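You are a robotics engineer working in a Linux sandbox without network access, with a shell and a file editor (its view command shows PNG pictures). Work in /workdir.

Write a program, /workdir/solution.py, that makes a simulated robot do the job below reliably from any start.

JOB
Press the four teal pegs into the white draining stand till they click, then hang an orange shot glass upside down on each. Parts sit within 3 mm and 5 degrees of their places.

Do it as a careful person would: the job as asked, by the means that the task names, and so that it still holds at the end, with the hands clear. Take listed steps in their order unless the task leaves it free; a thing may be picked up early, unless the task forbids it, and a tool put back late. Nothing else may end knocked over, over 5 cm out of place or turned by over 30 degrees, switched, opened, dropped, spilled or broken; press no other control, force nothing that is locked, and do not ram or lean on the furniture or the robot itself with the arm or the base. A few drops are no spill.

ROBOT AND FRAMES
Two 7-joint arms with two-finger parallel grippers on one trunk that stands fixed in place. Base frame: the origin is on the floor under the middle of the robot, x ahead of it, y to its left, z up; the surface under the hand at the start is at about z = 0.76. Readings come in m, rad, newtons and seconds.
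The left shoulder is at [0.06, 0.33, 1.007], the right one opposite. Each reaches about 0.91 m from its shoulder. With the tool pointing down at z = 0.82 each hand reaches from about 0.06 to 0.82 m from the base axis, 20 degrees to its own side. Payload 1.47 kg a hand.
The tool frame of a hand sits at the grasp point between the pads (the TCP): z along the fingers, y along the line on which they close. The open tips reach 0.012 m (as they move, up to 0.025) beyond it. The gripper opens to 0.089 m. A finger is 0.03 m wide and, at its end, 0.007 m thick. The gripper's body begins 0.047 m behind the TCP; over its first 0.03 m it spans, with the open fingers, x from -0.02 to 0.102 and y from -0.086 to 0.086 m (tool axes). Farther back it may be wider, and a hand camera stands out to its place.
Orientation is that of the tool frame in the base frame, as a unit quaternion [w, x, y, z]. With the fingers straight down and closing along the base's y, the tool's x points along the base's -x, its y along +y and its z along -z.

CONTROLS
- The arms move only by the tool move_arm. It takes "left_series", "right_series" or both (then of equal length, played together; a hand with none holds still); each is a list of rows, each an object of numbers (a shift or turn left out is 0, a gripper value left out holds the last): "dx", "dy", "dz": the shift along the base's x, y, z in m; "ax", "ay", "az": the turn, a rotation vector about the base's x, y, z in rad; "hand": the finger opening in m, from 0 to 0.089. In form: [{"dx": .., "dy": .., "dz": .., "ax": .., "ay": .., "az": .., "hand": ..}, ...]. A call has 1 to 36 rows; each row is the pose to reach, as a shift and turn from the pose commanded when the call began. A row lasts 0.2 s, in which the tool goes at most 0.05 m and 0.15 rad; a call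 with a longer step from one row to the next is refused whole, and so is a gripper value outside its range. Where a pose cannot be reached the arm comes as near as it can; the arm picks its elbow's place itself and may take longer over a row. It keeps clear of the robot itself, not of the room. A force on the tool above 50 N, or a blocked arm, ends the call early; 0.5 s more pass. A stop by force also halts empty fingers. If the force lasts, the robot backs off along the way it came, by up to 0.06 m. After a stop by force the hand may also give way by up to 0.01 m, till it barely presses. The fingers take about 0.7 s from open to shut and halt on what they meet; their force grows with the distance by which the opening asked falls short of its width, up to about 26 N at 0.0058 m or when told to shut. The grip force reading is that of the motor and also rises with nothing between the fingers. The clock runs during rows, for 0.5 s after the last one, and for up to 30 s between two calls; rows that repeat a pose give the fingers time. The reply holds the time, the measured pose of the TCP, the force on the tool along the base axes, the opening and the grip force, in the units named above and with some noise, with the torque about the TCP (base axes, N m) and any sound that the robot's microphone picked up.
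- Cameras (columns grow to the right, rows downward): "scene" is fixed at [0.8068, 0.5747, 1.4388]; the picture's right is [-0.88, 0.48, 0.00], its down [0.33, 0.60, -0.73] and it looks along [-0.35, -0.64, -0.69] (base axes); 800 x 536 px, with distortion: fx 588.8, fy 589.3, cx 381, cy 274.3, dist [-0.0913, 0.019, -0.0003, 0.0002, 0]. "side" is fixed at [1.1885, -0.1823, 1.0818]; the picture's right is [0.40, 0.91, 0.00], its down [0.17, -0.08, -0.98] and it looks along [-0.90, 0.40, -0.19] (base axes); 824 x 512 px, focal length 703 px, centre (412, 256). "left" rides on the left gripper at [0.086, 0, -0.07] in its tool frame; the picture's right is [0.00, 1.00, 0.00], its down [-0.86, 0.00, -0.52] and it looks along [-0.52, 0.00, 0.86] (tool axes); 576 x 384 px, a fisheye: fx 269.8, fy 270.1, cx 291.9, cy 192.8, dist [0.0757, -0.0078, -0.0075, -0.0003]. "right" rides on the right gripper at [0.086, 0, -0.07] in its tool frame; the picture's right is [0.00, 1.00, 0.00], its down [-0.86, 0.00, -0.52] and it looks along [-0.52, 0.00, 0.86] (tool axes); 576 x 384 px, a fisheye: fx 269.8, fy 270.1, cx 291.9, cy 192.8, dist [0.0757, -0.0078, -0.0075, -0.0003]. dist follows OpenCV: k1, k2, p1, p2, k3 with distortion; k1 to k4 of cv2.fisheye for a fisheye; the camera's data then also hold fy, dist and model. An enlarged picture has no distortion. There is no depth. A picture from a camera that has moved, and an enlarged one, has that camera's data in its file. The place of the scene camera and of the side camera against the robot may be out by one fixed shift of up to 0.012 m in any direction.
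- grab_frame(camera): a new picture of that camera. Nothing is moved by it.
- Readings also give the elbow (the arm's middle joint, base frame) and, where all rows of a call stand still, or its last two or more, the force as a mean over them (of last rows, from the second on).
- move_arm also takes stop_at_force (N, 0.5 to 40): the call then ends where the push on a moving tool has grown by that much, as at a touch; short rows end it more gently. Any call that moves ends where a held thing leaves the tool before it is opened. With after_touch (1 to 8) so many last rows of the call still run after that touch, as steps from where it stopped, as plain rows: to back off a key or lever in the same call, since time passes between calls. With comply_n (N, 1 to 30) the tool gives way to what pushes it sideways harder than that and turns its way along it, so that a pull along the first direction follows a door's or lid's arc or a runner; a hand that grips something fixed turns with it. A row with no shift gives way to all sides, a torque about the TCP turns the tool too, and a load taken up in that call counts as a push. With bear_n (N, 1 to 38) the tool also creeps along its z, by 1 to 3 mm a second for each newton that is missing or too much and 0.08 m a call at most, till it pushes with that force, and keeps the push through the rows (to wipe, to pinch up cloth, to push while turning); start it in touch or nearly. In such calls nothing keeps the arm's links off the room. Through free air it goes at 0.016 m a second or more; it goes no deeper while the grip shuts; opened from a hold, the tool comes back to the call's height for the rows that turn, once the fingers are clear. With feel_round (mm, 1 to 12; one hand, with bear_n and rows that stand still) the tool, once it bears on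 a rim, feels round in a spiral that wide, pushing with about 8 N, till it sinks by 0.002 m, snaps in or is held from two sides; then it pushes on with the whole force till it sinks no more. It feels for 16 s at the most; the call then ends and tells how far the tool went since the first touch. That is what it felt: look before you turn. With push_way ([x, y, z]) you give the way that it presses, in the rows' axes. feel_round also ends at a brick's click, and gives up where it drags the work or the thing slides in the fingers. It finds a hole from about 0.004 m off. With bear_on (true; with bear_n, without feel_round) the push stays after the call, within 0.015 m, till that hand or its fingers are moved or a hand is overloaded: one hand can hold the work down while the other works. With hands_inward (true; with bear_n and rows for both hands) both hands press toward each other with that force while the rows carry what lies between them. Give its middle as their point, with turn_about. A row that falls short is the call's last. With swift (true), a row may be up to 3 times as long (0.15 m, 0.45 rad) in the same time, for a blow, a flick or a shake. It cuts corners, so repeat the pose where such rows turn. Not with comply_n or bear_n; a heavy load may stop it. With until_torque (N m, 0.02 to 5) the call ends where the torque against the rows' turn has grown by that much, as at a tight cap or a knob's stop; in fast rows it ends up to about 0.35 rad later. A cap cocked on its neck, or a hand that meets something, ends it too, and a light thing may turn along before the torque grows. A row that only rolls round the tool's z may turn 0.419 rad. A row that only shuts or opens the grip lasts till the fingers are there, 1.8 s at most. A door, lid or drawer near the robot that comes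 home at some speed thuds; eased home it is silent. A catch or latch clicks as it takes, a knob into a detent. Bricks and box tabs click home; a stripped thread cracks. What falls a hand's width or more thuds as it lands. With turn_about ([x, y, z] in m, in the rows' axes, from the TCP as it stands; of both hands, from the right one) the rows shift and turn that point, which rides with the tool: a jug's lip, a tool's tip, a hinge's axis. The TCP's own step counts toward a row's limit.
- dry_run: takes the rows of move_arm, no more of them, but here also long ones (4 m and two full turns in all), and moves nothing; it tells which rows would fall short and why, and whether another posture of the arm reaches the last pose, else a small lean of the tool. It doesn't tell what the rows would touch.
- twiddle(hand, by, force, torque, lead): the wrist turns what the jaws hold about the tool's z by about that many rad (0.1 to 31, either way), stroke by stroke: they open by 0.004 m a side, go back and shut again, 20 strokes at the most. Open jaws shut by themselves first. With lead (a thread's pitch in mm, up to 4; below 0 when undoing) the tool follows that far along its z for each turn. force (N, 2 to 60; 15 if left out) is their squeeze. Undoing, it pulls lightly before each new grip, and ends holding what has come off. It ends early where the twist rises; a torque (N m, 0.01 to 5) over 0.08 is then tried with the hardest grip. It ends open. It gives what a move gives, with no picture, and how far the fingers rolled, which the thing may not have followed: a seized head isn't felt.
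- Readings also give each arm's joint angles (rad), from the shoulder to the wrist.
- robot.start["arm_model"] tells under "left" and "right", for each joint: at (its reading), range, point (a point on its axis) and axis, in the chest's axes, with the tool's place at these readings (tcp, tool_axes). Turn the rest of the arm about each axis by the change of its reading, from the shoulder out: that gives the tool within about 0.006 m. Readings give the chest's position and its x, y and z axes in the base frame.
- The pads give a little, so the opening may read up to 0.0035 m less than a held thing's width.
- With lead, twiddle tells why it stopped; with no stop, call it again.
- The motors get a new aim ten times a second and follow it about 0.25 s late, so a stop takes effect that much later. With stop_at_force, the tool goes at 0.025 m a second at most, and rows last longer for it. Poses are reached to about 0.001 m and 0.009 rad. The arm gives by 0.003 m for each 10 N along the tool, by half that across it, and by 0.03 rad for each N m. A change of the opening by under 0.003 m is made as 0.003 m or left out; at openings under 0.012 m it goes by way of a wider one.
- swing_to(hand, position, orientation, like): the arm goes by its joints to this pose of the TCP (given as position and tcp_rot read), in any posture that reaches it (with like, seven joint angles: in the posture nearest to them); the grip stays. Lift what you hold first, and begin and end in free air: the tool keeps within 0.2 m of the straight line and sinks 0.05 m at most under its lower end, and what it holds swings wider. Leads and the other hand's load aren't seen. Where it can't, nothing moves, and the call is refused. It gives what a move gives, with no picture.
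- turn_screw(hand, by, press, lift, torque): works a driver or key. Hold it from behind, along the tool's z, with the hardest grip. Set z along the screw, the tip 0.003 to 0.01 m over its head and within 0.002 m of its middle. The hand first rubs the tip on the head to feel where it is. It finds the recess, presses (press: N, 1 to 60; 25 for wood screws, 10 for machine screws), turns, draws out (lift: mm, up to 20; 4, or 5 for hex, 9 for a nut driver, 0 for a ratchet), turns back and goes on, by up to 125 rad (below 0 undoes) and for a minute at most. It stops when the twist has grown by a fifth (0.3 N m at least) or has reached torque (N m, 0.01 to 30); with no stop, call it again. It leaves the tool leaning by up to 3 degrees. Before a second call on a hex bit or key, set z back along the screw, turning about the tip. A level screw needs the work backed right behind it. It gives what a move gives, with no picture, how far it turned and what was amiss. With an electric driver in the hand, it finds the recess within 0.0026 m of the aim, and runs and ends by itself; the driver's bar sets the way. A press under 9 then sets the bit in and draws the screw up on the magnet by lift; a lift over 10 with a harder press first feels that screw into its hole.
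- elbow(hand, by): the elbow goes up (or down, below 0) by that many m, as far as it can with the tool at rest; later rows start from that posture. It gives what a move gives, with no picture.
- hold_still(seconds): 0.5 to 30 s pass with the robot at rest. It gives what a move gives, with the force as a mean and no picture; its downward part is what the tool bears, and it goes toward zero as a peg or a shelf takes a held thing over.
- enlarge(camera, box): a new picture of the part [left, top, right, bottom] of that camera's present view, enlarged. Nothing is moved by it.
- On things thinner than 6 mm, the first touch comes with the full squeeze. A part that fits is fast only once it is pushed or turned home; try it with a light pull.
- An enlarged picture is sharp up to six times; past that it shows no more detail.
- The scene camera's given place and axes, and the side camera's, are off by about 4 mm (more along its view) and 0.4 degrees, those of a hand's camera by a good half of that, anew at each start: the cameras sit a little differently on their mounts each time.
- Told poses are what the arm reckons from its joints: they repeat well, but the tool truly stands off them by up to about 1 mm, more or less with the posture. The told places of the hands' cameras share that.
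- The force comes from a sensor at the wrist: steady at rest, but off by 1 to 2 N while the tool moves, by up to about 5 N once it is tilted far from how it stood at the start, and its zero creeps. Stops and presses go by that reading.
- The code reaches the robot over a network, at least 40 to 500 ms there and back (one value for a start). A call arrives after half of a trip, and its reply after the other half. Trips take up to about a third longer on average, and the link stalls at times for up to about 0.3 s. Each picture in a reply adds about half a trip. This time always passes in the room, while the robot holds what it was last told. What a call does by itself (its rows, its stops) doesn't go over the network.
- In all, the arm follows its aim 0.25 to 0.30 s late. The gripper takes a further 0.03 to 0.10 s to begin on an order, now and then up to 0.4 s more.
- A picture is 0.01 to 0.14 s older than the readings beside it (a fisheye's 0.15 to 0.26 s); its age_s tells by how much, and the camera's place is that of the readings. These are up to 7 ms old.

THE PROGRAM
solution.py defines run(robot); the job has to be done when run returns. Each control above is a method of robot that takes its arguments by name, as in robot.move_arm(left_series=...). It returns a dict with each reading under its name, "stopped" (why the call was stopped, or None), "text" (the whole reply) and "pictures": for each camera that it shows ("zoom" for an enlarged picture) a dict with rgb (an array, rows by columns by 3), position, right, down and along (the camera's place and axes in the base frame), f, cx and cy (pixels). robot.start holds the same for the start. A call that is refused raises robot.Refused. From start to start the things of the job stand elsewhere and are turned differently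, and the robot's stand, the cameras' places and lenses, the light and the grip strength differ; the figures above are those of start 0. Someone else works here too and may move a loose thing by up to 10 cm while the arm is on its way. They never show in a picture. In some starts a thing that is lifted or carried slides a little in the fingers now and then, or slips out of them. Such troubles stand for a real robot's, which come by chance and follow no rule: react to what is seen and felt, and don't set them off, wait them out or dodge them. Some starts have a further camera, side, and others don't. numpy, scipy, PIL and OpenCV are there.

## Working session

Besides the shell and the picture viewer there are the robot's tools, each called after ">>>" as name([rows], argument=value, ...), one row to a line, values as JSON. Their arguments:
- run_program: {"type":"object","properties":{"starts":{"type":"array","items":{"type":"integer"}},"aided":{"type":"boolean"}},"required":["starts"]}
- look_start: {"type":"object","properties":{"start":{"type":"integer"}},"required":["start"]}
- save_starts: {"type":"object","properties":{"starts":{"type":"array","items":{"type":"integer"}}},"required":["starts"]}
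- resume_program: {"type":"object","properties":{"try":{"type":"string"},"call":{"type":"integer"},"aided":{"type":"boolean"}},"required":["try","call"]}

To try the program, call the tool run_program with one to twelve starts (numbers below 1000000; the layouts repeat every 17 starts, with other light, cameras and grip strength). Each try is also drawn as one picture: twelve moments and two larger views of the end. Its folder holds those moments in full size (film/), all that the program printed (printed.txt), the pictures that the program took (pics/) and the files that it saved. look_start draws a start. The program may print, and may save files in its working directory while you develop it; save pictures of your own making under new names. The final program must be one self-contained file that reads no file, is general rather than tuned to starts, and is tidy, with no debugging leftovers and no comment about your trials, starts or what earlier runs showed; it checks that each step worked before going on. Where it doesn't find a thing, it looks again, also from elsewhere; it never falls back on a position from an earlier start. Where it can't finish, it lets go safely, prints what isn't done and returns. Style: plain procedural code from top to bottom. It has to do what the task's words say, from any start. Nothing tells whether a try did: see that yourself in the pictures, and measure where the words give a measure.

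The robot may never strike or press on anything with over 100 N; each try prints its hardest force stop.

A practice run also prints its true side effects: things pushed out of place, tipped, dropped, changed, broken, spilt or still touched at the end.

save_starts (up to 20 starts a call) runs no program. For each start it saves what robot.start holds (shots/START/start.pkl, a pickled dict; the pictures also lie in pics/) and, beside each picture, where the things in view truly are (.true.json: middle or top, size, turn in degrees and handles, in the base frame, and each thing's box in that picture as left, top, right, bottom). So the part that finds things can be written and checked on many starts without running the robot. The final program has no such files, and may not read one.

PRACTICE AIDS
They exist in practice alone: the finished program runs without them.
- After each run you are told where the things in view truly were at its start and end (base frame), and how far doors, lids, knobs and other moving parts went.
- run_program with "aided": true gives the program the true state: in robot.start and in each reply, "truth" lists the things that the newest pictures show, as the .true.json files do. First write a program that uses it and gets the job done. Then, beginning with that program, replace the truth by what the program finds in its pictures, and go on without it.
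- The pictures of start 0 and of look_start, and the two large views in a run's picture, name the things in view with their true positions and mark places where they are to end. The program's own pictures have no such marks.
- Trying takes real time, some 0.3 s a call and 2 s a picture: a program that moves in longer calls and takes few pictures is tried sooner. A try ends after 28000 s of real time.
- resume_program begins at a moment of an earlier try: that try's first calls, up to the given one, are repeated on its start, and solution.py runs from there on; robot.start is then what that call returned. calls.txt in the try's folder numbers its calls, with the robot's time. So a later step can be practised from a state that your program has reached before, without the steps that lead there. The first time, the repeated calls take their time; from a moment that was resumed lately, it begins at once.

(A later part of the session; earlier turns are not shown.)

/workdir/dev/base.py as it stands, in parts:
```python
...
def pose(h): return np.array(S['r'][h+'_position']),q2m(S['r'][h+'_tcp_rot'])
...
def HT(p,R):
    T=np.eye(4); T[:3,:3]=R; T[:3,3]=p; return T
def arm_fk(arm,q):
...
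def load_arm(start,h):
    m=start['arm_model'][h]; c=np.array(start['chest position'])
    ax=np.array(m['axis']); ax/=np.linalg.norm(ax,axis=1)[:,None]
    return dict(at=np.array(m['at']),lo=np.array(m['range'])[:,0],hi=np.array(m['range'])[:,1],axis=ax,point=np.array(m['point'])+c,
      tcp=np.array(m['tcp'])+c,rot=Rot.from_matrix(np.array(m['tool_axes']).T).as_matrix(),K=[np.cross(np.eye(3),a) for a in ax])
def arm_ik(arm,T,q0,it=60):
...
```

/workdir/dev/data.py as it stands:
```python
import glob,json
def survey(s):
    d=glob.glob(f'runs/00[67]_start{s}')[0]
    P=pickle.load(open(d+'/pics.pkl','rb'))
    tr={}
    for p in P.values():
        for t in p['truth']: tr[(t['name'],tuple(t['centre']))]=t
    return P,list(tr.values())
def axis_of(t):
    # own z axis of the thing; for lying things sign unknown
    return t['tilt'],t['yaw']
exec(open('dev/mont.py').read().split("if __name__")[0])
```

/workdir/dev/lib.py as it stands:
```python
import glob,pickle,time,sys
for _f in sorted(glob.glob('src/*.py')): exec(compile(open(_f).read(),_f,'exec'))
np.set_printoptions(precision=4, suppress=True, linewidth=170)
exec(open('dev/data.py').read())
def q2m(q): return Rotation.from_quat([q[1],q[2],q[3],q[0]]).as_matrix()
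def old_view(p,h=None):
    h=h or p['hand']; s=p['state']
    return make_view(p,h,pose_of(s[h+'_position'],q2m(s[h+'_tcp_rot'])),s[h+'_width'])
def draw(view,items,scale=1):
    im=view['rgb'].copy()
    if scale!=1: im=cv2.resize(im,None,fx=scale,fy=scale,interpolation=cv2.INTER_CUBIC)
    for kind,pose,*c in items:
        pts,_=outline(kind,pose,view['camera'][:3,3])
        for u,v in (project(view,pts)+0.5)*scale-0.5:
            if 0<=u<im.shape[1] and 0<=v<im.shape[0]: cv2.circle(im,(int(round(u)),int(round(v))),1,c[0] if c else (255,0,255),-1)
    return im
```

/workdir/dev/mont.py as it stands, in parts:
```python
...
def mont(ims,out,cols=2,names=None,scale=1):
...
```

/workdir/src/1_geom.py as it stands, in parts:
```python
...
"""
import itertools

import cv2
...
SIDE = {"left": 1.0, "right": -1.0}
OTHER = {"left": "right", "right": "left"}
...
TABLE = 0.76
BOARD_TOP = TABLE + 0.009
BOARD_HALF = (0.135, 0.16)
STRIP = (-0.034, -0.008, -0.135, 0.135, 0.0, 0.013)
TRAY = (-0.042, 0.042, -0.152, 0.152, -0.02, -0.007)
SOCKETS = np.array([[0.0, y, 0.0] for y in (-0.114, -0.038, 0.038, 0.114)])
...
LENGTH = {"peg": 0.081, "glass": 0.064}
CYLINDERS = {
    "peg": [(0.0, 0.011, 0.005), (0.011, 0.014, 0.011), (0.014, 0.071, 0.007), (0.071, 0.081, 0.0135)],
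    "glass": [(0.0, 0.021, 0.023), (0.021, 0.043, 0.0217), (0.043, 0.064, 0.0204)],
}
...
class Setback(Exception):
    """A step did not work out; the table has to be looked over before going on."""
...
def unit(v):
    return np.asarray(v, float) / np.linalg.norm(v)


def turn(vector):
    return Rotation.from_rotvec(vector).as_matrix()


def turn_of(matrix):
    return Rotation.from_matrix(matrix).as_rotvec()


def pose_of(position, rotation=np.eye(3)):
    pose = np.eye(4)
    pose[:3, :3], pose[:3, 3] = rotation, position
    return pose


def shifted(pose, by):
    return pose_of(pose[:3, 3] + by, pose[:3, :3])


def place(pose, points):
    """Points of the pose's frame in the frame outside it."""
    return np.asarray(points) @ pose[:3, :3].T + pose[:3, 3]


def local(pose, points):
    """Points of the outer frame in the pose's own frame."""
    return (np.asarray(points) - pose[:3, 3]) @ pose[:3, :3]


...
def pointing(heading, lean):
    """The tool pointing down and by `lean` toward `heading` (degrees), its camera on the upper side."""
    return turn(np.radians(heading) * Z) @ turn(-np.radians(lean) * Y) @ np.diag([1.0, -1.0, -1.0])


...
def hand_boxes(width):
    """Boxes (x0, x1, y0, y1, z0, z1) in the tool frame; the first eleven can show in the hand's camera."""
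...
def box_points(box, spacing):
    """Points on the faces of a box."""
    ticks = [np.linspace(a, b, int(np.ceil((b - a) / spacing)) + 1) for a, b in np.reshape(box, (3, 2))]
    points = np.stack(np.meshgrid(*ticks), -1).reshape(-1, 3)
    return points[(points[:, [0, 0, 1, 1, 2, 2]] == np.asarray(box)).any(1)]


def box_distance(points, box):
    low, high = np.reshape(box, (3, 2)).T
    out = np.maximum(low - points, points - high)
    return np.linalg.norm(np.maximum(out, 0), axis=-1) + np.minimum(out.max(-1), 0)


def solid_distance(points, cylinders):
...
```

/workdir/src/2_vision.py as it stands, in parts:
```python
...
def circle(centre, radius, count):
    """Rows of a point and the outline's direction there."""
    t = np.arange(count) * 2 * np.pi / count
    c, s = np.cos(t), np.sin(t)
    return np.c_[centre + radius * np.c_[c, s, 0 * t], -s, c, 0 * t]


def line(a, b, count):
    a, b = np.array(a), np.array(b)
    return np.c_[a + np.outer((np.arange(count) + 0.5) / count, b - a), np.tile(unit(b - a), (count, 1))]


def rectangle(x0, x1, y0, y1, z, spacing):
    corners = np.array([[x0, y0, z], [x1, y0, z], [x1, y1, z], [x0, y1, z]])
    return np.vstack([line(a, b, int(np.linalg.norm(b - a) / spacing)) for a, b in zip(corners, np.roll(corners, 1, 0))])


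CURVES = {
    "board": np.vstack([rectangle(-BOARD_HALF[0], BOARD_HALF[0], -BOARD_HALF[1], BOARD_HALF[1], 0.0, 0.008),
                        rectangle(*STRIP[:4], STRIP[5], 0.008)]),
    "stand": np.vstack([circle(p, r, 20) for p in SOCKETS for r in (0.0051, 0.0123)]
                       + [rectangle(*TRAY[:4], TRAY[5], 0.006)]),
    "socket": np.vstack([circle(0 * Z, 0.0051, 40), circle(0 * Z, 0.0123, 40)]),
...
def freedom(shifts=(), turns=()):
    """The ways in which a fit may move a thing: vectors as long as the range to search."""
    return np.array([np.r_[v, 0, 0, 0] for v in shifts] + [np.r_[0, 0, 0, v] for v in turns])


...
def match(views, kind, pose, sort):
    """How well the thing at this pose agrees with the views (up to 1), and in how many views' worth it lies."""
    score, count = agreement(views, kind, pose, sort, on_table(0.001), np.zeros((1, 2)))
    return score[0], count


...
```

View /workdir/start0/pics/000_scene.png

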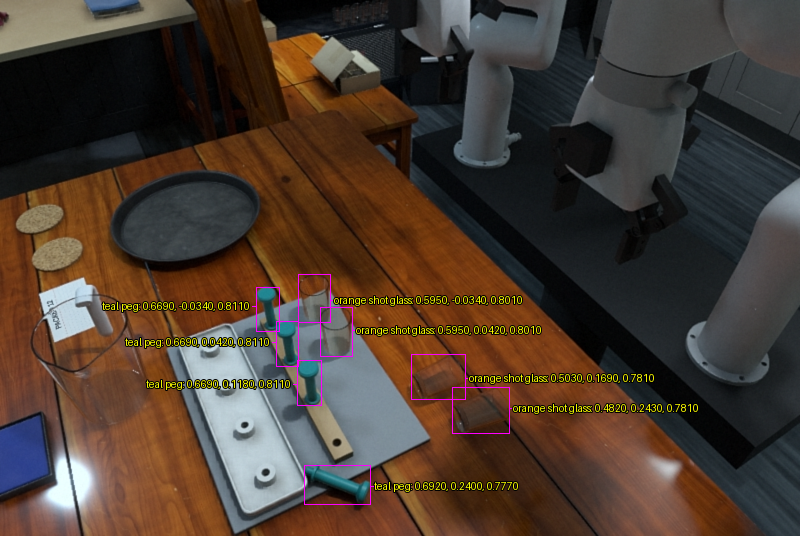

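```bash
cd /workdir && (python3 dev/t6.py 1 2 3 4 5 6 > /tmp/a.txt 2>&1 &) ; python3 dev/t6.py 7 8 10 13 15 16 > /tmp/b.txt 2>&1; sleep 5; cat /tmp/a.txt /tmp/b.txt | grep -v time | sed 's/ err.*//' | cut -c1-260
```

```text
== 1 stand [0.8 0.1] 0.0 0.66 0.79 board [ 0.4 -0.2] -0.0 0.75
   0.62[1 0 0]t0/0 0.65[ 1 -1 -1]t1/0 0.61[1 0 1]t0/0 0.61[1 0 0]t0/0 0.27[12 -9  4]t23/0
   0.74[ 1 -1  0]t0/0 0.71[1 0 0]t0/0 0.69[ 0 -1  0]t0/0 0.55[0 0 0]t86/86 0.51FALSE[ 0.93 -0.26  0.79]t86n0.9 0.34FALSE[ 0.77 -0.26  0.79]t86n2.1 0.30FALSE[ 0.92 -0.3   0.79]t86n1.0
== 2 stand [-1.4  0.3] -0.1 0.75 0.79 board [-1.6  1.1] -0.1 0.79
   0.61[-1  1  0]t0/0 0.64[-1  1  0]t0/0 0.60[-2  1  0]t0/0 0.47[-1  1  2]t86/88
   0.78[-2  1  0]t0/0 0.73[-1  1  0]t0/0 0.70[-2  1  0]t0/0 0.54[-1  0  0]t86/86 0.48FALSE[ 0.94 -0.21  0.79]t86n1.0 0.33FALSE[ 0.77 -0.21  0.79]t86n2.2 0.32FALSE[0.58 0.39 0.79]t86n0.9
== 3 stand [-0.9  1.2] 0.0 0.77 0.8 board [-1.   1.5] 0.0 0.81
   0.46[-1  2  1]t88/88 0.57[-1  1  1]t0/0 0.64[-1  1  0]t0/0 0.48[-2  1  1]t88/88 0.27[ 0  2 -7]t99/88
   0.75[-1  1  0]t0/0 0.72[-1  1  0]t0/0 0.71[-1  1  0]t0/0 0.66[-1  2  0]t0/0 0.53FALSE[ 0.9  -0.27  0.79]t86n0.9 0.34FALSE[0.53 0.34 0.79]t86n0.9 0.32FALSE[ 0.72 -0.25  0.79]t86n2.2
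== 4 stand [ 1.6 -0.8] -0.0 0.6 0.75 board [ 1.7 -0.7] 0.1 0.73
   0.61[ 2 -1  1]t0/0 0.66[ 2 -1  0]t0/0 0.58[ 1 -1  0]t0/0 0.50[ 3 -1  0]t88/88
   0.74[ 2 -1  0]t0/0 0.71[ 2 -1  0]t0/0 0.68[ 1 -1  0]t0/0 0.67[ 2 -1  0]t0/0 0.55FALSE[ 0.9  -0.22  0.79]t86n0.9 0.34FALSE[0.54 0.4  0.78]t86n0.9 0.33FALSE[ 0.87 -0.26  0.78]t86n1.0
== 5 stand [-0.9  1. ] 0.1 0.6 0.74 board [-1.3  1.8] -0.1 0.73
   0.61[-1  1  1]t1/0 0.57[-1  1  0]t0/0 0.40[-1  1  1]t89/88 0.57[-1  1  1]t0/0
   0.72[-2  2  0]t0/0 0.71[-1  1  0]t0/0 0.70[-1  2  0]t0/0 0.66[-2  2  0]t0/0 0.51FALSE[ 0.89 -0.16  0.79]t86n0.9 0.32FALSE[ 0.87 -0.2   0.79]t86n1.0 0.31FALSE[ 0.72 -0.15  0.79]t86n2.1
== 6 stand [3.1 2.5] -0.0 0.51 0.75 board [3.1 2.3] 0.1 0.68
   0.55[3 2 0]t0/0 0.53[3 2 0]t0/0 0.58[ 4  2 -1]t1/0 0.51[3 2 0]t0/0 0.24[ 15 -11   2]t29/0
   0.73[3 2 0]t0/0 0.69[3 2 0]t0/0 0.67[3 2 0]t0/0 0.63[3 2 0]t0/0 0.58FALSE[ 0.95 -0.27  0.79]t86n0.8 0.39FALSE[ 0.93 -0.34  0.79]t86n0.7 0.31FALSE[ 0.92 -0.3   0.79]t86n1.0
== 7 stand [-1.5 -0. ] -0.1 0.65 0.79 board [-1.7  0.4] -0.1 0.75
   0.60[-2  0  1]t0/0 0.58[-2  0  1]t0/0 0.59[-1  0  1]t0/0 0.63[-1  1  0]t0/0
   0.75[-2  0  0]t0/0 0.74[-2  0  0]t0/0 0.72[-1  0  0]t0/0 0.71[-2  1  0]t0/0 0.58FALSE[ 0.89 -0.22  0.79]t86n0.9 0.35FALSE[0.53 0.39 0.79]t86n0.9 0.32FALSE[ 0.72 -0.2   0.79]t86n2.2
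== 8 stand [0.6 0. ] 0.1 0.71 0.79 board [ 0.8 -0.4] 0.1 0.73
   0.56[1 0 0]t0/0 0.57[1 0 0]t0/0 0.58[1 0 0]t0/0 0.61[ 1 -1 -1]t0/0 0.23FALSE[ 0.69 -0.1   0.82]t31n0.0
   0.74[ 1 -1  0]t0/0 0.73[1 0 0]t0/0 0.70[ 1 -1  0]t0/0 0.68[1 0 0]t0/0 0.56FALSE[ 0.95 -0.17  0.79]t86n0.8 0.33FALSE[ 0.77 -0.16  0.79]t86n2.2 0.30FALSE[0.58 0.44 0.79]t86n0.9
== 10 stand [ 1.7 -0.5] -0.1 0.68 0.77 board [ 1.6 -0.4] -0.1 0.8
   0.61[ 2 -1  0]t0/0 0.64[ 2 -1  0]t0/0 0.64[ 2 -1  0]t1/0 0.45[2 0 0]t89/88
   0.75[2 0 0]t0/0 0.73[ 2 -1  0]t0/0 0.70[ 1 -1  0]t0/0 0.56FALSE[ 0.95 -0.22  0.79]t86n0.9 0.52[1 0 0]t86/86 0.32FALSE[ 0.77 -0.21  0.79]t86n2.2 0.29FALSE[0.82 0.17 0.78]t86n2.4
== 13 stand [ 0.9 -1.7] -0.1 0.59 0.82 board [ 0.7 -1.8] -0.1 0.81
   0.64[ 1 -2  0]t0/0 0.67[ 1 -2 -1]t0/0 0.47[ 1 -2  0]t88/88 0.49[ 1 -1  0]t88/88 0.26[ 13 -13   4]t28/0
   0.80[ 1 -2  0]t0/0 0.76[ 1 -2  0]t0/0 0.72[ 0 -2  0]t0/0 0.58[ 0 -1  0]t86/86 0.57FALSE[ 0.9  -0.12  0.79]t86n0.8 0.34FALSE[ 0.72 -0.11  0.79]t86n2.2 0.30FALSE[0.53 0.49 0.79]t86n1.0
== 15 stand [-1.7 -0.5] 0.1 0.67 0.78 board [-1.7 -0.2] 0.1 0.78
   0.56[-2  0  1]t0/0 0.40[-2 -1  1]t95/95 0.32[-1 -1  1]t89/88 0.28[14 -6  3]t27/0 0.61[-1  0  0]t0/0
   0.75[-2  0  0]t0/0 0.74[-2  0  0]t0/0 0.72[-1  0  0]t0/0 0.72[-1  0  0]t0/0 0.58FALSE[ 0.95 -0.27  0.79]t86n0.9 0.34FALSE[0.58 0.34 0.79]t86n0.9 0.33FALSE[ 0.77 -0.26  0.79]t86n2.2
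== 16 stand [0.2 0.5] -0.0 0.74 0.8 board [0.1 0.4] -0.1 0.78
   0.47[0 1 1]t88/88 0.62[0 1 1]t0/0 0.65[0 0 0]t0/0 0.41[-1  1  1]t89/88 0.24[ 2  2 -6]t84/88
   0.76[0 0 0]t0/0 0.75[0 0 0]t0/0 0.72[0 1 0]t0/0 0.71[0 0 0]t0/0 0.58FALSE[ 0.9  -0.22  0.79]t86n0.9 0.32FALSE[ 0.72 -0.21  0.79]t86n2.2 0.31FALSE[ 0.87 -0.25  0.79]t86n1.0
```

```bash
cd /workdir && cat dev/e2.py | head -70; python3 - <<'E'
import pickle,numpy as np
st=pickle.load(open('shots/0/start.pkl','rb'))
print(st.keys()); 
for h in('left','right'): print(h,st['arm_model'][h])
p=st['pictures']['left']; print({k:v for k,v in p.items() if k!='rgb'})
for r in('004_start7','008_start0'):
    P=pickle.load(open(f'runs/{r}/pics.pkl','rb')); print(r,list(P))
E
```

```text
def truth(robot,name):
    r=robot.grab_frame(camera='scene')
    print('TRUTH',[(t['centre'],t['tilt'],t['yaw'],t['foot_top_z']) for t in r['truth'] if name in t['name']])
def cur(h): return HT(*pose(h))
def short(r): print('   >>',[l for l in r['text'].split('\n') if not l.startswith(('left_','right_','chest','time_s'))], [k for k in r if not k.startswith(('left_','right_','chest','time_s'))])
def run(robot):
    note(robot.start)
    sc=robot.start['pictures']['scene']; sd=robot.start['pictures']['side']
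    h='right'
    G=grasp(0.0765,30,19)
    T=HT([0.619,-0.134,0.771],np.eye(3))@G
    swingT(robot,h,up(T,0.12),[0.3,0.5,0,1.7,0,0.5,0]); grip(robot,h,0.045)
    goT(robot,h,up(T,0.04)); frame(robot,h,'pre')
    goT(robot,h,T,step=0.01); goT(robot,h,T)
    grip(robot,h,0.0)
    p=frame(robot,h,'held0')
    zoom(robot,'side',sd,T[:3,3],60,'held_sd')
    goT(robot,h,up(T,0.02),step=0.005); goT(robot,h,up(T,0.05))
    T=HT([0.715,-0.134,0.789],np.eye(3))@G
    goT(robot,h,up(T,0.03)); p=frame(robot,h,'over'); zoom(robot,h,p,[0.715,-0.134,0.81],50,'over_z')
    goT(robot,h,up(T,0.004)); goT(robot,h,up(T,0.004)); zoom(robot,'scene',sc,[0.715,-0.134,0.81],45,'over_sc')
    truth(robot,'peg')
    for k in range(0,20):
        r=goT(robot,h,HT(pose(h)[0]*[1,1,1]-[0,0,0.001],T[:3,:3])); short(r); print(r[h+'_position'],r[h+'_torque'],r[h+'_width'])
        if r[h+'_force'][2]>30 or 'click' in r['text']: break
    truth(robot,'peg')
    zoom(robot,'scene',sc,[0.715,-0.134,0.81],45,'in_sc')
    grip(robot,h,0.045); goT(robot,h,up(T,0.12)); truth(robot,'peg')
    # glass
    A,B='left','right'
    GA=grasp(0.010,160,0,-1); GB=grasp(0.052,30,-90)
    R=tool(-26,20); T=HT(np.array([0.545,0.094,0.823])-0.012*R[:,2],R)
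    swingT(robot,A,up(T,0.13),[0.3,0.3,0,1.9,0,0.8,0]); grip(robot,A,0.066)
    goT(robot,A,up(T,0.04)); frame(robot,A,'gpre'); goT(robot,A,T,step=0.01); grip(robot,A,0.0); frame(robot,A,'gheld')
    goT(robot,A,up(T,0.12),step=0.02); truth(robot,'glass')
    yaw,el=-110,-30
    a=np.array([np.cos(np.radians(yaw))*np.cos(np.radians(el)),np.sin(np.radians(yaw))*np.cos(np.radians(el)),np.sin(np.radians(el))])
    O=frame_of(np.array([0.48,0,0.95])-0.032*a,a,180)
    goT(robot,B,up(cur(B),0.05))
    swingT(robot,B,back(O@GB,0.10),[-0.01,0.43,0.16,2.31,1.74,1.52,0.93]); grip(robot,B,0.066)
    goT(robot,A,O@GA); truth(robot,'glass'); print('expect',O@[0,0,0.032,1])
    frame(robot,B,'hB')
    r=robot.dry_run(**{B+'_series':rows_to(B,(O@GB)[:3,3],(O@GB)[:3,:3],0.01)}); print(r['text'])
    r=goT(robot,B,O@GB,step=0.01); short(r)
    frame(robot,B,'hB2'); zoom(robot,'side',sd,[0.48,0,0.95],100,'h_sd'); zoom(robot,'scene',sc,[0.48,0,0.95],100,'h_sc')
    r=grip(robot,B,0.0); print(r['left_force'],r['right_force']); truth(robot,'glass')
    r=grip(robot,A,0.066); short(r); truth(robot,'glass')
    goT(robot,A,back(O@GA,0.1),step=0.02)
    goT(robot,A,up(HT([0.45,0.25,1.0],tool(0,10)),0))
    G=grasp(0.052,30,19)
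    T=HT([0.715,-0.134,0.802],np.eye(3))@G
    swingT(robot,B,up(T,0.14),[0.3,0.5,0,1.7,0,0.5,0]); truth(robot,'glass')
    goT(robot,B,up(T,0.07));p=frame(robot,B,'gover'); zoom(robot,B,p,[0.715,-0.134,0.90],75,'gover_z'); truth(robot,'glass')
    goT(robot,B,up(T,0.008),step=0.01);p=frame(robot,B,'gover2'); zoom(robot,B,p,[0.715,-0.134,0.86],75,'gover2_z'); truth(robot,'glass')
    r=goT(robot,B,up(T,-0.008),step=0.002,stop_at_force=3); short(r); truth(robot,'glass')
    grip(robot,B,0.06); goT(robot,B,up(T,0.06));truth(robot,'glass');p=frame(robot,B,'gdone'); zoom(robot,B,p,[0.715,-0.134,0.86],50,'gdone_z')
    zoom(robot,'scene',sc,[0.715,-0.134,0.83],45,'done_sc')
    dump()
dict_keys(['stopped', 'text', 'time_s', 'left_position', 'left_tcp_rot', 'left_force', 'left_torque', 'left_width', 'left_grasp_force', 'left_joint angles', 'left_elbow', 'right_position', 'right_tcp_rot', 'right_force', 'right_torque', 'right_width', 'right_grasp_force', 'right_joint angles', 'right_elbow', 'chest position', 'chest axes', 'pictures', 'arm_model'])
left {'at': [1.42733, -0.84299, -0.77458, 2.16246, -0.55327, 1.64253, -2.33525], 'range': [[-3.05433, 3.05433], [-2.02458, 2.05949], [-3.05433, 3.05433], [-0.05236, 3.15905], [-3.05433, 3.05433], [-1.65806, 3.10669], [-3.05433, 3.05433]], 'point': [[0.06, 0.33, 0.0], [0.06, 0.33, 0.0], [0.0287, 0.5465, 0.1949], [0.0686, 0.5271, 0.2229], [0.3311, 0.3121, 0.3134], [0.3311, 0.3121, 0.3134], [0.3839, 0.2574, 0.2164]], 'axis': [[0.0, 0.0, -1.0], [0.9897, 0.143, 0.0], [0.1068, -0.7389, -0.6653], [0.6408, 0.5628, -0.5222], [-0.6906, 0.7197, -0.0718], [0.7214, 0.6925, 0.0023], [-0.0018, -0.0015, 1.0]], 'slides': [False, False, False, False, False, False, False], 'tcp': [0.3842, 0.2576, 0.0666], 'tool_axes': [[-1.0, -0.0004, -0.0018], [-0.0004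, 1.0, 0.0015], [0.0018, 0.0015, -1.0]]}
right {'at': [0.64664, -0.20298, 0.02496, 1.88112, 0.00628, 1.46241, -2.46999], 'range': [[-3.05433, 3.05433], [-2.02458, 2.05949], [-3.05433, 3.05433], [-0.05236, 3.15905], [-3.05433, 3.05433], [-1.65806, 3.10669], [-3.05433, 3.05433]], 'point': [[0.06, -0.33, 0.0], [0.06, -0.33, 0.0], [0.0128, -0.3656, 0.287], [0.0531, -0.3336, 0.2976], [0.3262, -0.1165, 0.3379], [0.3262, -0.1165, 0.3379], [0.3857, -0.0692, 0.241]], 'axis': [[0.0, 0.0, 1.0], [-0.6024, 0.7982, 0.0], [-0.1609, -0.1215, 0.9795], [-0.6218, 0.7832, -0.005], [0.779, 0.6178, -0.1072], [-0.6213, 0.7836, 0.0013], [-0.0001, 0.0016, -1.0]], 'slides': [False, False, False, False, False, False, False], 'tcp': [0.3857, -0.0689, 0.0912], 'tool_axes': [[-1.0, 0.0014, 0.0001], [0.0014, 1.0, 0.0016], [-0.0001, 0.0016, -1.0]]}
{'position': array([0.2978, 0.2577, 1.1435]), 'right': array([-3.e-04,  1.e+00,  1.e-04]), 'down': array([8.543e-01, 3.000e-04, 5.199e-01]), 'along': array([ 5.199e-01,  2.000e-04, -8.543e-01]), 'f': 269.8, 'cx': 291.9, 'cy': 192.8, 'fy': 270.1, 'dist': array([ 0.0757, -0.0078, -0.0075, -0.0003]), 'model': 'fisheye', 'age_s': 0.174}
004_start7 ['pre', 'held0', 'held_sd', 'over', 'over_z', 'over_sc', 'in_sc', 'gpre', 'gheld', 'hB', 'hB2', 'h_sd', 'h_sc', 'gover', 'gover_z', 'gover2', 'gover2_z', 'gdone', 'gdone_z', 'done_sc']
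008_start0 ['ff', 'fs', 'peg', 'ins0.118', 'insz0.118', 'inb0.118', 'inbz0.118', 'press', 'boss', 'ins0.042', 'insz0.042', 'inb0.042', 'inbz0.042']
```

```bash
cd /workdir && cat > dev/t7.py <<'E'
exec(open('dev/lib.py').read())
def grasp(s,alpha,psi=0,side=1,depth=0.012):
    R=pointing(psi,alpha)
    if side<0: R=R@np.diag([-1.,-1,1])
    return pose_of(s*Z-depth*R[:,2],R)
A=pickle.load(open('runs/004_start7/pics.pkl','rb')); B=pickle.load(open('runs/008_start0/pics.pkl','rb'))
ims=[]
for p,h,kind,G in((A['over_z'],'right','peg',grasp(.0765,30)),(B['insz0.118'],'left','peg',grasp(.0765,30)),(B['inbz0.118'],'left','peg',grasp(.0765,30)),(B['insz0.042'],'left','peg',grasp(.0765,30)),(A['gover_z'],'right','glass',grasp(.052,30)),(A['gover2_z'],'right','glass',grasp(.052,30))):
    v=old_view(p,h); T=v['tool']; pose=T@np.linalg.inv(G)
    for sort in (('teal','sharp') if kind=='peg' else ('faint','sharp')):
        ways=freedom([0.004*T[:3,0],0.003*T[:3,1],0.004*T[:3,2]],[np.radians(5)*T[:3,1],np.radians(3)*pose[:3,0]])
        t0=time.time(); q,sc=fit([v],kind,pose,sort,ways,9)
        d=np.linalg.inv(pose)@q
        print(kind,sort,round(sc,2),round(match([v],kind,q,sort)[1],2),'origin',(d[:3,3]*1000).round(1),'top',((place(d,LENGTH[kind]*Z)-LENGTH[kind]*Z)*1000).round(1),round(time.time()-t0,2),v['rgb'].shape,round(v['f']))
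    im=draw(v,[(kind,q)]); im[v['free']==0]//=2; ims.append(im)
mont(ims,'view/m.png',3)
E
python3 dev/t7.py
```

```text
peg teal 0.56 0.71 origin [-1.7 -1.6 -2.4] top [ 0.2 -2.  -2.5] 0.04 (576, 576, 3) 985
peg sharp 0.91 0.71 origin [-1.1 -1.6 -3.3] top [-1.4 -0.9 -3.3] 0.05 (576, 576, 3) 985
peg teal 0.57 0.69 origin [-0.9  0.6 -6.3] top [-2.2  0.1 -6.4] 0.04 (576, 576, 3) 691
peg sharp 0.76 0.69 origin [-0.2  0.7 -1.3] top [-1.4  0.1 -1.3] 0.05 (576, 576, 3) 691
peg teal 0.56 0.69 origin [-1.   0.5 -5.4] top [-2.2  0.  -5.4] 0.04 (576, 576, 3) 884
peg sharp 0.75 0.69 origin [-0.4  0.5 -0.7] top [-1.6 -0.2 -0.7] 0.05 (576, 576, 3) 884
peg teal 0.58 0.7 origin [-0.6  1.5 -6.2] top [-1.8  0.7 -6.2] 0.04 (576, 576, 3) 692
peg sharp 0.76 0.69 origin [-0.   1.6 -1.6] top [-1.3  0.6 -1.7] 0.05 (576, 576, 3) 692
glass faint 0.77 0.77 origin [-2.2 -0.9 -4.2] top [ 0.3 -1.2 -4.2] 0.04 (576, 576, 3) 613
glass sharp 0.76 0.78 origin [-2.3 -0.6 -4.3] top [ 0.5 -1.4 -4.4] 0.04 (576, 576, 3) 613
glass faint 0.63 0.78 origin [-2.1  0.6 -5.4] top [ 0.2 -1.5 -5.5] 0.04 (576, 576, 3) 605
glass sharp 0.62 0.78 origin [-2.2  0.6 -5.5] top [ 0.2 -1.5 -5.6] 0.04 (576, 576, 3) 605
```

View /workdir/view/m.png

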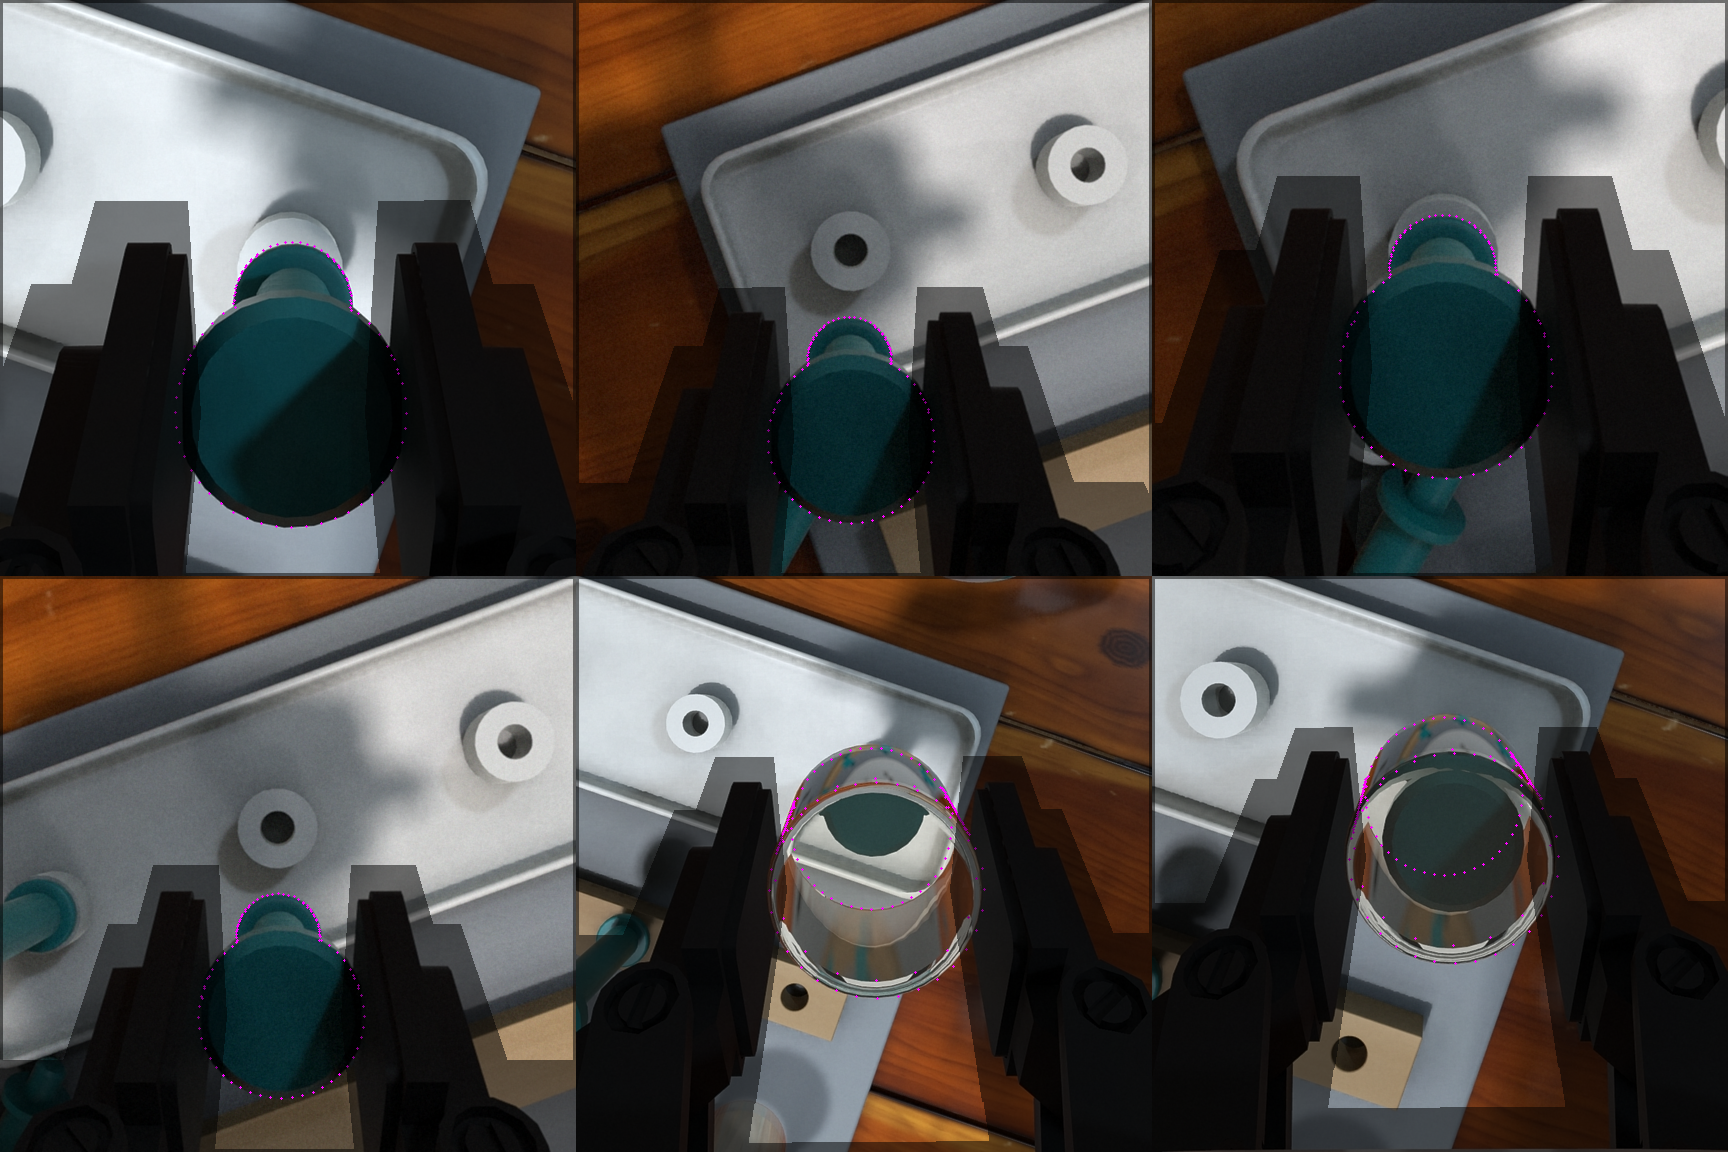

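```bash
cd /workdir && python3 - <<'E'
exec(open('dev/base.py').read())
st=pickle.load(open('shots/0/start.pkl','rb'))
a=load_arm(st,'left')
q=np.tile([0.3,0.2,0,1.8,0,0.8,0.],(14,1)); q[:,3]=np.arange(14)*0.1
p,R,pts,ax=arm_fk(a,q); print(np.linalg.norm(pts[:,4]-pts[:,0],axis=1))
for h in('left','right'):
  a=load_arm(st,h)
  for y in(-0.034,0.042,0.118,0.194):
    for lean in(30,40):
      sy=0.33 if h=='left' else -0.33
      yaw=np.degrees(np.arctan2(y-sy,0.705))
      T=HT([0.765,y,0.779],np.eye(3))@grasp(0.0765,lean,yaw)
      q,e=arm_ik(a,T,[0.3,0.2,0,1.8,0,0.8,0.]); print(h,y,lean,q.round(2),e.round(4))
E
sed -n 1,12p runs/008_start0/calls.txt | cut -c1-200; grep -n "snap" -B3 runs/008_start0/printed.txt | head -20 | cut -c1-250; grep -n "depth\|touch" runs/008_start0/printed.txt
```

```text
[0.636  0.6416 0.6456 0.648  0.6488 0.648  0.6456 0.6416 0.636  0.6288 0.62   0.6097 0.5979 0.5847]
left -0.034 30 [[ 0.44  0.91  0.05  1.19 -0.07  0.52  0.04]] [0.]
left -0.034 40 [[ 0.45  0.85  0.03  1.41 -0.07  0.19  0.05]] [0.]
left 0.042 30 [[ 0.37  0.78  0.03  1.42 -0.04  0.42  0.02]] [0.]
left 0.042 40 [[ 0.38  0.74  0.01  1.6  -0.04  0.1   0.03]] [0.]
left 0.118 30 [[ 0.29  0.69 -0.    1.57  0.    0.36 -0.  ]] [0.]
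left 0.118 40 [[ 0.29  0.67 -0.    1.73  0.    0.05 -0.  ]] [0.]
left 0.194 30 [[ 0.22  0.63 -0.03  1.67  0.04  0.32 -0.03]] [0.]
left 0.194 40 [[ 0.2   0.62 -0.01  1.82  0.04  0.01 -0.03]] [0.]
right -0.034 30 [[ 0.38  0.79  0.03  1.4  -0.04  0.43  0.02]] [0.]
right -0.034 40 [[ 0.38  0.75  0.01  1.58 -0.04  0.11  0.03]] [0.]
right 0.042 30 [[ 0.45  0.92  0.06  1.16 -0.08  0.54  0.04]] [0.]
right 0.042 40 [[ 0.46  0.86  0.03  1.38 -0.08  0.2   0.05]] [0.]
right 0.118 30 [[ 0.53  1.17  0.08  0.71 -0.1   0.74  0.04]] [0.]
right 0.118 40 [[ 0.53  1.02  0.06  1.09 -0.11  0.33  0.06]] [0.]
right 0.194 30 [[ 0.64  1.28  0.01  0.53 -0.02  0.77  0.  ]] [0.0331]
right 0.194 40 [[ 0.63  1.4   0.03  0.4  -0.04  0.64  0.01]] [0.0043]
1 2.5 s move_arm
2 5.8 s swing_to
3 7.2 s move_arm
4 7.3 s enlarge
5 10.8 s move_arm
6 10.9 s enlarge
7 14.1 s move_arm
8 14.3 s enlarge
9 15.7 s move_arm
10 17.0 s move_arm
11 18.1 s move_arm
12 19.8 s move_arm
35-18 [ 0.6 -0.7 -0.4] [ -6.    0.7 -28.4] [-0.3, -0.8, 26.9] []
36-19 [ 0.8 -0.2 -0.5] [ -6.5   1.3 -29.9] [-0.3, -1.1, 28.7] []
37-20 [ 0.  -0.1 -0.3] [ -7.1   1.4 -31.4] [0.0, -1.1, 29.4] []
38:21 [ 0.  -0.2 -1.4] [ -7.2   1.5 -32.9] [-1.6, -1.5, 31.0] ['heard: snap']
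--
69-18 [ 0.4 -0.3 -0.1] [ -5.8   2.1 -28.2] [0.0, -0.9, 25.7] []
70-19 [ 0.9  0.2 -0.1] [ -6.1   2.4 -29.7] [-0.2, -1.0, 27.5] []
71-20 [ 0.2 -0.1 -0.2] [ -6.9   2.2 -31.2] [-0.3, -0.9, 28.3] []
72:21 [ 0.3  0.1 -1.3] [ -7.1   2.3 -32.7] [-0.4, -0.4, 29.1] ['heard: snap']
10:depth [ 0.0007 -0.0005 -0.01  ] [-1.3, -0.6, 4.8]
14:touch [-0.0001 -0.0002  0.0001]
46:depth [ 0.0007 -0.0002 -0.0095] [-1.5, -0.2, 4.9]
50:touch [0.0004 0.0005 0.0003]
```

```bash
cd /workdir && cat > src/3_motion.py <<'E'
# ---------------------------------------------------------------- what the arms reach and what is in their way

EASY_POSTURE = np.array([0.3, 0.3, 0.0, 1.8, 0.0, 0.8, 0.0])
FIRST_GUESSES = np.array([[0.3, 0.3, 0.0, 1.8, twist, bend, roll] for roll in (-2.0, 0.0, 2.0)
                          for twist, bend in ((0.0, 0.8), (1.4, 1.3), (-1.4, 1.3))])
LEAST_ELBOW_BEND = 0.85


def arm_model(start, hand):
    model = start["arm_model"][hand]
    chest = pose_of(start["chest position"], np.transpose(start["chest axes"]))
    low, high = np.transpose(model["range"]) + [[0.15], [-0.15]]
    low[3] = LEAST_ELBOW_BEND
    return {"at": np.array(model["at"]), "low": low, "high": high, "points": place(chest, model["point"]),
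            "axes": [unit(chest[:3, :3] @ axis) for axis in model["axis"]],
            "tool": chest @ pose_of(model["tcp"], turn(turn_of(np.transpose(model["tool_axes"]))))}


def forward(arm, joints):
    """For rows of joint angles: the tool's poses, a point on each joint's axis, and those axes."""
    frames, points, axes = np.tile(np.eye(4), (len(joints), 1, 1)), [], []
    for axis, point, angles in zip(arm["axes"], arm["points"], (joints - arm["at"]).T[:, :, None, None]):
        points.append(frames[:, :3] @ np.r_[point, 1])
        axes.append(frames[:, :3, :3] @ axis)
        k = np.zeros((4, 4))
        k[:3, :3], k[:3, 3] = np.cross(np.eye(3), axis), np.cross(point, axis)
        frames = frames @ (np.eye(4) + np.sin(angles) * k + (1 - np.cos(angles)) * (k @ k))
    return frames @ arm["tool"], np.stack(points, 1), np.stack(axes, 1)


def postures(arm, poses, guesses=FIRST_GUESSES):
    """The easiest joint angles for each tool pose, and their strain: infinite where the pose is out of reach."""
    goals, joints = np.repeat(poses, len(guesses), 0), np.tile(guesses, (len(poses), 1))
    for _ in range(25):
        tools, points, axes = forward(arm, joints)
        off = Rotation.from_matrix(goals[:, :3, :3] @ tools[:, :3, :3].transpose(0, 2, 1)).as_rotvec()
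        miss = np.c_[goals[:, :3, 3] - tools[:, :3, 3], 0.25 * off]
        slopes = np.concatenate([np.cross(axes, tools[:, None, :3, 3] - points), 0.25 * axes], 2)
        step = (slopes @ np.linalg.solve(slopes.transpose(0, 2, 1) @ slopes + 4e-4 * np.eye(6), miss[..., None]))[..., 0]
        joints = np.clip(joints + step / np.maximum(1, np.abs(step).max(1, keepdims=True) / 0.4), arm["low"], arm["high"])
    strain = np.linalg.norm((joints - EASY_POSTURE) * [1, 1, 1, 1, 0.7, 1, 0.5], axis=1)
    strain[(np.linalg.norm(miss, axis=1) > 0.001) | (points[:, 3:, 2].min(1) < TABLE + 0.17)] = np.inf
    best = strain.reshape(len(poses), -1).argmin(1) + len(guesses) * np.arange(len(poses))
    return joints[best], strain[best]


@functools.lru_cache(maxsize=None)
def hand_points(width):
    spacings = [0.004, 0.006, 0.008, 0.008, 0.01] * 2 + [0.012] * 5 + [0.02]
    return np.vstack([box_points(box, s) for box, s in zip(hand_boxes(width), spacings)])


@functools.lru_cache(maxsize=None)
def thing_points(kind):
    return np.vstack([circle(z * Z, r, 16)[:, :3] for low, high, r in CYLINDERS[kind]
                      for z in np.linspace(low, high, 2 + int((high - low) / 0.008))])


def hand_distance(points, width):
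    return np.min([box_distance(points, box) for box in hand_boxes(width)])


def room_distance(w, points):
    """The least distance from the points to the table and what is on it. Ground that hasn't been seen counts as high."""
    points = points[points[:, 2] < TABLE + 0.2]
    if not len(points) or w.stand is None:
        return points[:, 2].min(initial=1.0) - TABLE - 0.16
    height, on_board, on_stand = points[:, 2] - TABLE, local(w.board, points), local(w.stand, points)
    gaps = [height, box_distance(on_board, BOARD), box_distance(on_board, STRIP), box_distance(on_stand, TRAY),
            np.maximum(BOARD_HALF[0] + 0.015 - on_board[:, 0], height - 0.16),
            np.maximum(np.maximum(0.3 - np.abs(on_board[:, 1]), height - 0.035), 0.0025)]
    gaps += [solid_distance(on_stand - socket, CYLINDERS["socket"]) for socket in SOCKETS]
    gaps += [solid_distance(local(thing["pose"], points), CYLINDERS[thing["kind"]]) for thing in w.things]
    return np.min(gaps)


def clearance(w, hand, poses):
    """The least distance from the hand and its load, at these poses, to the room and to the other hand and its load."""
    own = hand_points(round(width_of(w, hand), 3))
    if w.held[hand]:
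        own = np.vstack([own, place(w.held[hand]["in_hand"], thing_points(w.held[hand]["kind"]))])
    points = np.vstack([place(pose, own) for pose in poses])
    other, load = OTHER[hand], w.held[OTHER[hand]]
    near = local(tool_pose(w, other), points)
    near = near[np.linalg.norm(near + 0.1 * Z, axis=1) < 0.25]
    gaps = [room_distance(w, points)]
    if len(near):
        gaps.append(hand_distance(near, width_of(w, other)))
    if len(near) and load:
        gaps.append(solid_distance(local(load["in_hand"], near), CYLINDERS[load["kind"]]).min())
    return min(gaps)


# ---------------------------------------------------------------- moving

def tool_pose(w, hand):
    q = w.reading[hand + "_tcp_rot"]
    return pose_of(w.reading[hand + "_position"], Rotation.from_quat([*q[1:], q[0]]).as_matrix())


def width_of(w, hand):
    return float(w.reading[hand + "_width"])


def difference(start, end):
    return np.r_[end[:3, 3] - start[:3, 3], turn_of(end[:3, :3] @ start[:3, :3].T)]


def row_of(twist):
    return dict(zip(("dx", "dy", "dz", "ax", "ay", "az"), map(float, twist)))


def in_steps(path, step):
    """Poses along the straight lines between those of the path, at most `step` and 0.12 rad apart."""
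    poses = []
    for start, end in zip(path, path[1:]):
        twist = difference(start, end)
        count = int(max(np.linalg.norm(twist[:3]) / step, np.linalg.norm(twist[3:]) / 0.12)) + 1
        poses += [pose_of(start[:3, 3] + t * twist[:3], turn(t * twist[3:]) @ start[:3, :3])
                  for t in np.arange(1, count + 1) / count]
    return poses


def take_note(w, reply):
    """Keep the readings, and notice a thing that has left the fingers."""
    w.reading = reply
    w.clicks += any(word in line for line in reply["text"].splitlines() if line.startswith("heard")
                    for word in ("snap", "click"))
    for hand, thing in w.held.items():
        if thing and width_of(w, hand) < 0.6 * thing["width"]:
            w.held[hand] = None
            raise Setback(f"a {thing['kind']} has slipped out of the {hand} hand")
    return reply["stopped"]


def play(w, hand, rows, **options):
    return take_note(w, w.robot.move_arm(**{hand + "_series": rows}, **options))


def move(w, hand, path, step=0.04, **options):
    """Go straight from pose to pose; tells why the arm stopped early, if it did."""
    poses = in_steps([tool_pose(w, hand)] + path, step) + path[-1:]
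    for i in range(0, len(poses), 21):
        here = tool_pose(w, hand)
        stopped = play(w, hand, [row_of(difference(here, pose)) for pose in poses[i:i + 21]], **options)
        if stopped:
            return stopped
    return None


def glide(w, hand, path, step=0.04, within=0.003, **options):
    """Move through free air and end within that distance of the path's last pose, as far as the arm can."""
    for _ in range(5):
        stopped = move(w, hand, path, step, **options)
        if stopped:
            raise Setback(f"the {hand} arm was stopped: {stopped}")
        path, miss = path[-1:], np.linalg.norm(difference(tool_pose(w, hand), path[-1]) * [1, 1, 1, 0.08, 0.08, 0.08])
        if miss < within:
            return
    if miss > 0.004:
        raise Setback(f"the {hand} arm doesn't get where it should")


def set_width(w, hand, width):
    if abs(width - width_of(w, hand)) > 0.001:
        play(w, hand, [{"hand": float(width)}])


def in_reach(w, hand, path):
    here = tool_pose(w, hand)
    reply = w.robot.dry_run(**{hand + "_series": [row_of(difference(here, pose)) for pose in path]})
    return "every row is in reach" in reply["text"]


def raised(pose, floor):
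    return shifted(pose, max(floor - pose[2, 3], 0.0) * Z)


def travel(w, hand, goal, then=()):
    """Go to the goal as low as is safe, in a posture from which the poses in `then` can be reached."""
    arm, here, now = w.arms[hand], tool_pose(w, hand), np.array(w.reading[hand + "_joint angles"])
    (joints,), (strain,) = postures(arm, [goal])
    if np.isinf(strain):
        raise Setback(f"the {hand} arm can't reach a place")
    margin = min(0.015, clearance(w, hand, [here, goal]) - 0.001)
    shares = np.linspace(0, 1, 2 + int(np.abs(joints - now).max() / 0.4))
    between = forward(arm, now + np.outer(shares, joints - now))[0]
    for floor in TABLE + np.array([0.0, 0.14, 0.18, 0.22, 0.26, 0.3, 0.36]):
        start, end = raised(here, floor), raised(goal, floor)
        path = [start] + [pose_of(start[:3, 3] + t * (end - start)[:3, 3], pose[:3, :3])
                          for t, pose in zip(shares[1:-1], between[1:-1])] + [end, goal]
        if clearance(w, hand, in_steps([here] + path, 0.015)) > margin and in_reach(w, hand, path + list(then)):
            return glide(w, hand, path)
    start, end = raised(here, TABLE + 0.3), raised(goal, TABLE + 0.3)
    if min(clearance(w, hand, in_steps(leg, 0.015)) for leg in ([here, start], [end, goal])) <= margin:
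        raise Setback(f"the {hand} hand finds no free way")
    move(w, hand, [start])
    like = postures(arm, [end], [joints])[0][0]
    x, y, z, s = Rotation.from_matrix(end[:3, :3]).as_quat()
    take_note(w, w.robot.swing_to(hand=hand, position=end[:3, 3].tolist(), orientation=[s, x, y, z], like=like.tolist()))
    if not in_reach(w, hand, [goal] + list(then)):
        raise Setback(f"the {hand} arm can't reach a place")
    return glide(w, hand, [goal])


def park(w, hand):
    rest = pose_of([0.38, 0.33 * SIDE[hand], TABLE + 0.26], pointing(0, 15))
    if np.linalg.norm(difference(tool_pose(w, hand), rest)) > 0.03:
        travel(w, hand, rest)
E
python3 - <<'E'
import re
p='/workdir/src/1_geom.py'; s=open(p).read()
s=s.replace("import itertools\n","import functools\nimport itertools\nfrom types import SimpleNamespace\n")
s=s.replace("STRIP = (","BOARD = (-0.135, 0.135, -0.16, 0.16, -0.009, 0.0)\nSTRIP = (")
s=s.replace("BOARD_HALF = (0.135, 0.16)\n","")
s=s.replace('''CYLINDERS = {
''','''CYLINDERS = {
    "socket": [(-0.02, 0.0, 0.0125)],
''')
open(p,'w').write(s)
p='/workdir/src/2_vision.py'; s=open(p).read()
s=s.replace('''np.vstack([rectangle(-BOARD_HALF[0], BOARD_HALF[0], -BOARD_HALF[1], BOARD_HALF[1], 0.0, 0.008),
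                        rectangle(*STRIP[:4], STRIP[5], 0.008)]),''','''np.vstack([rectangle(BOARD, 0.008), rectangle(STRIP, 0.008)]),''')
s=s.replace('''for r in (0.0051, 0.0123)]
                       + [rectangle(*TRAY[:4], TRAY[5], 0.006)]),''','''for r in (0.0051, 0.0123)] + [rectangle(TRAY, 0.006)]),''')
s=s.replace('''def rectangle(x0, x1, y0, y1, z, spacing):
''','''def rectangle(box, spacing):
    x0, x1, y0, y1, _, z = box
''')
open(p,'w').write(s)
p='/workdir/src/3_motion.py'; s=open(p).read()
s=s.replace("BOARD_HALF[0] + 0.015","BOARD[1] + 0.015")
open(p,'w').write(s)
E
```

```text
(no output)
```

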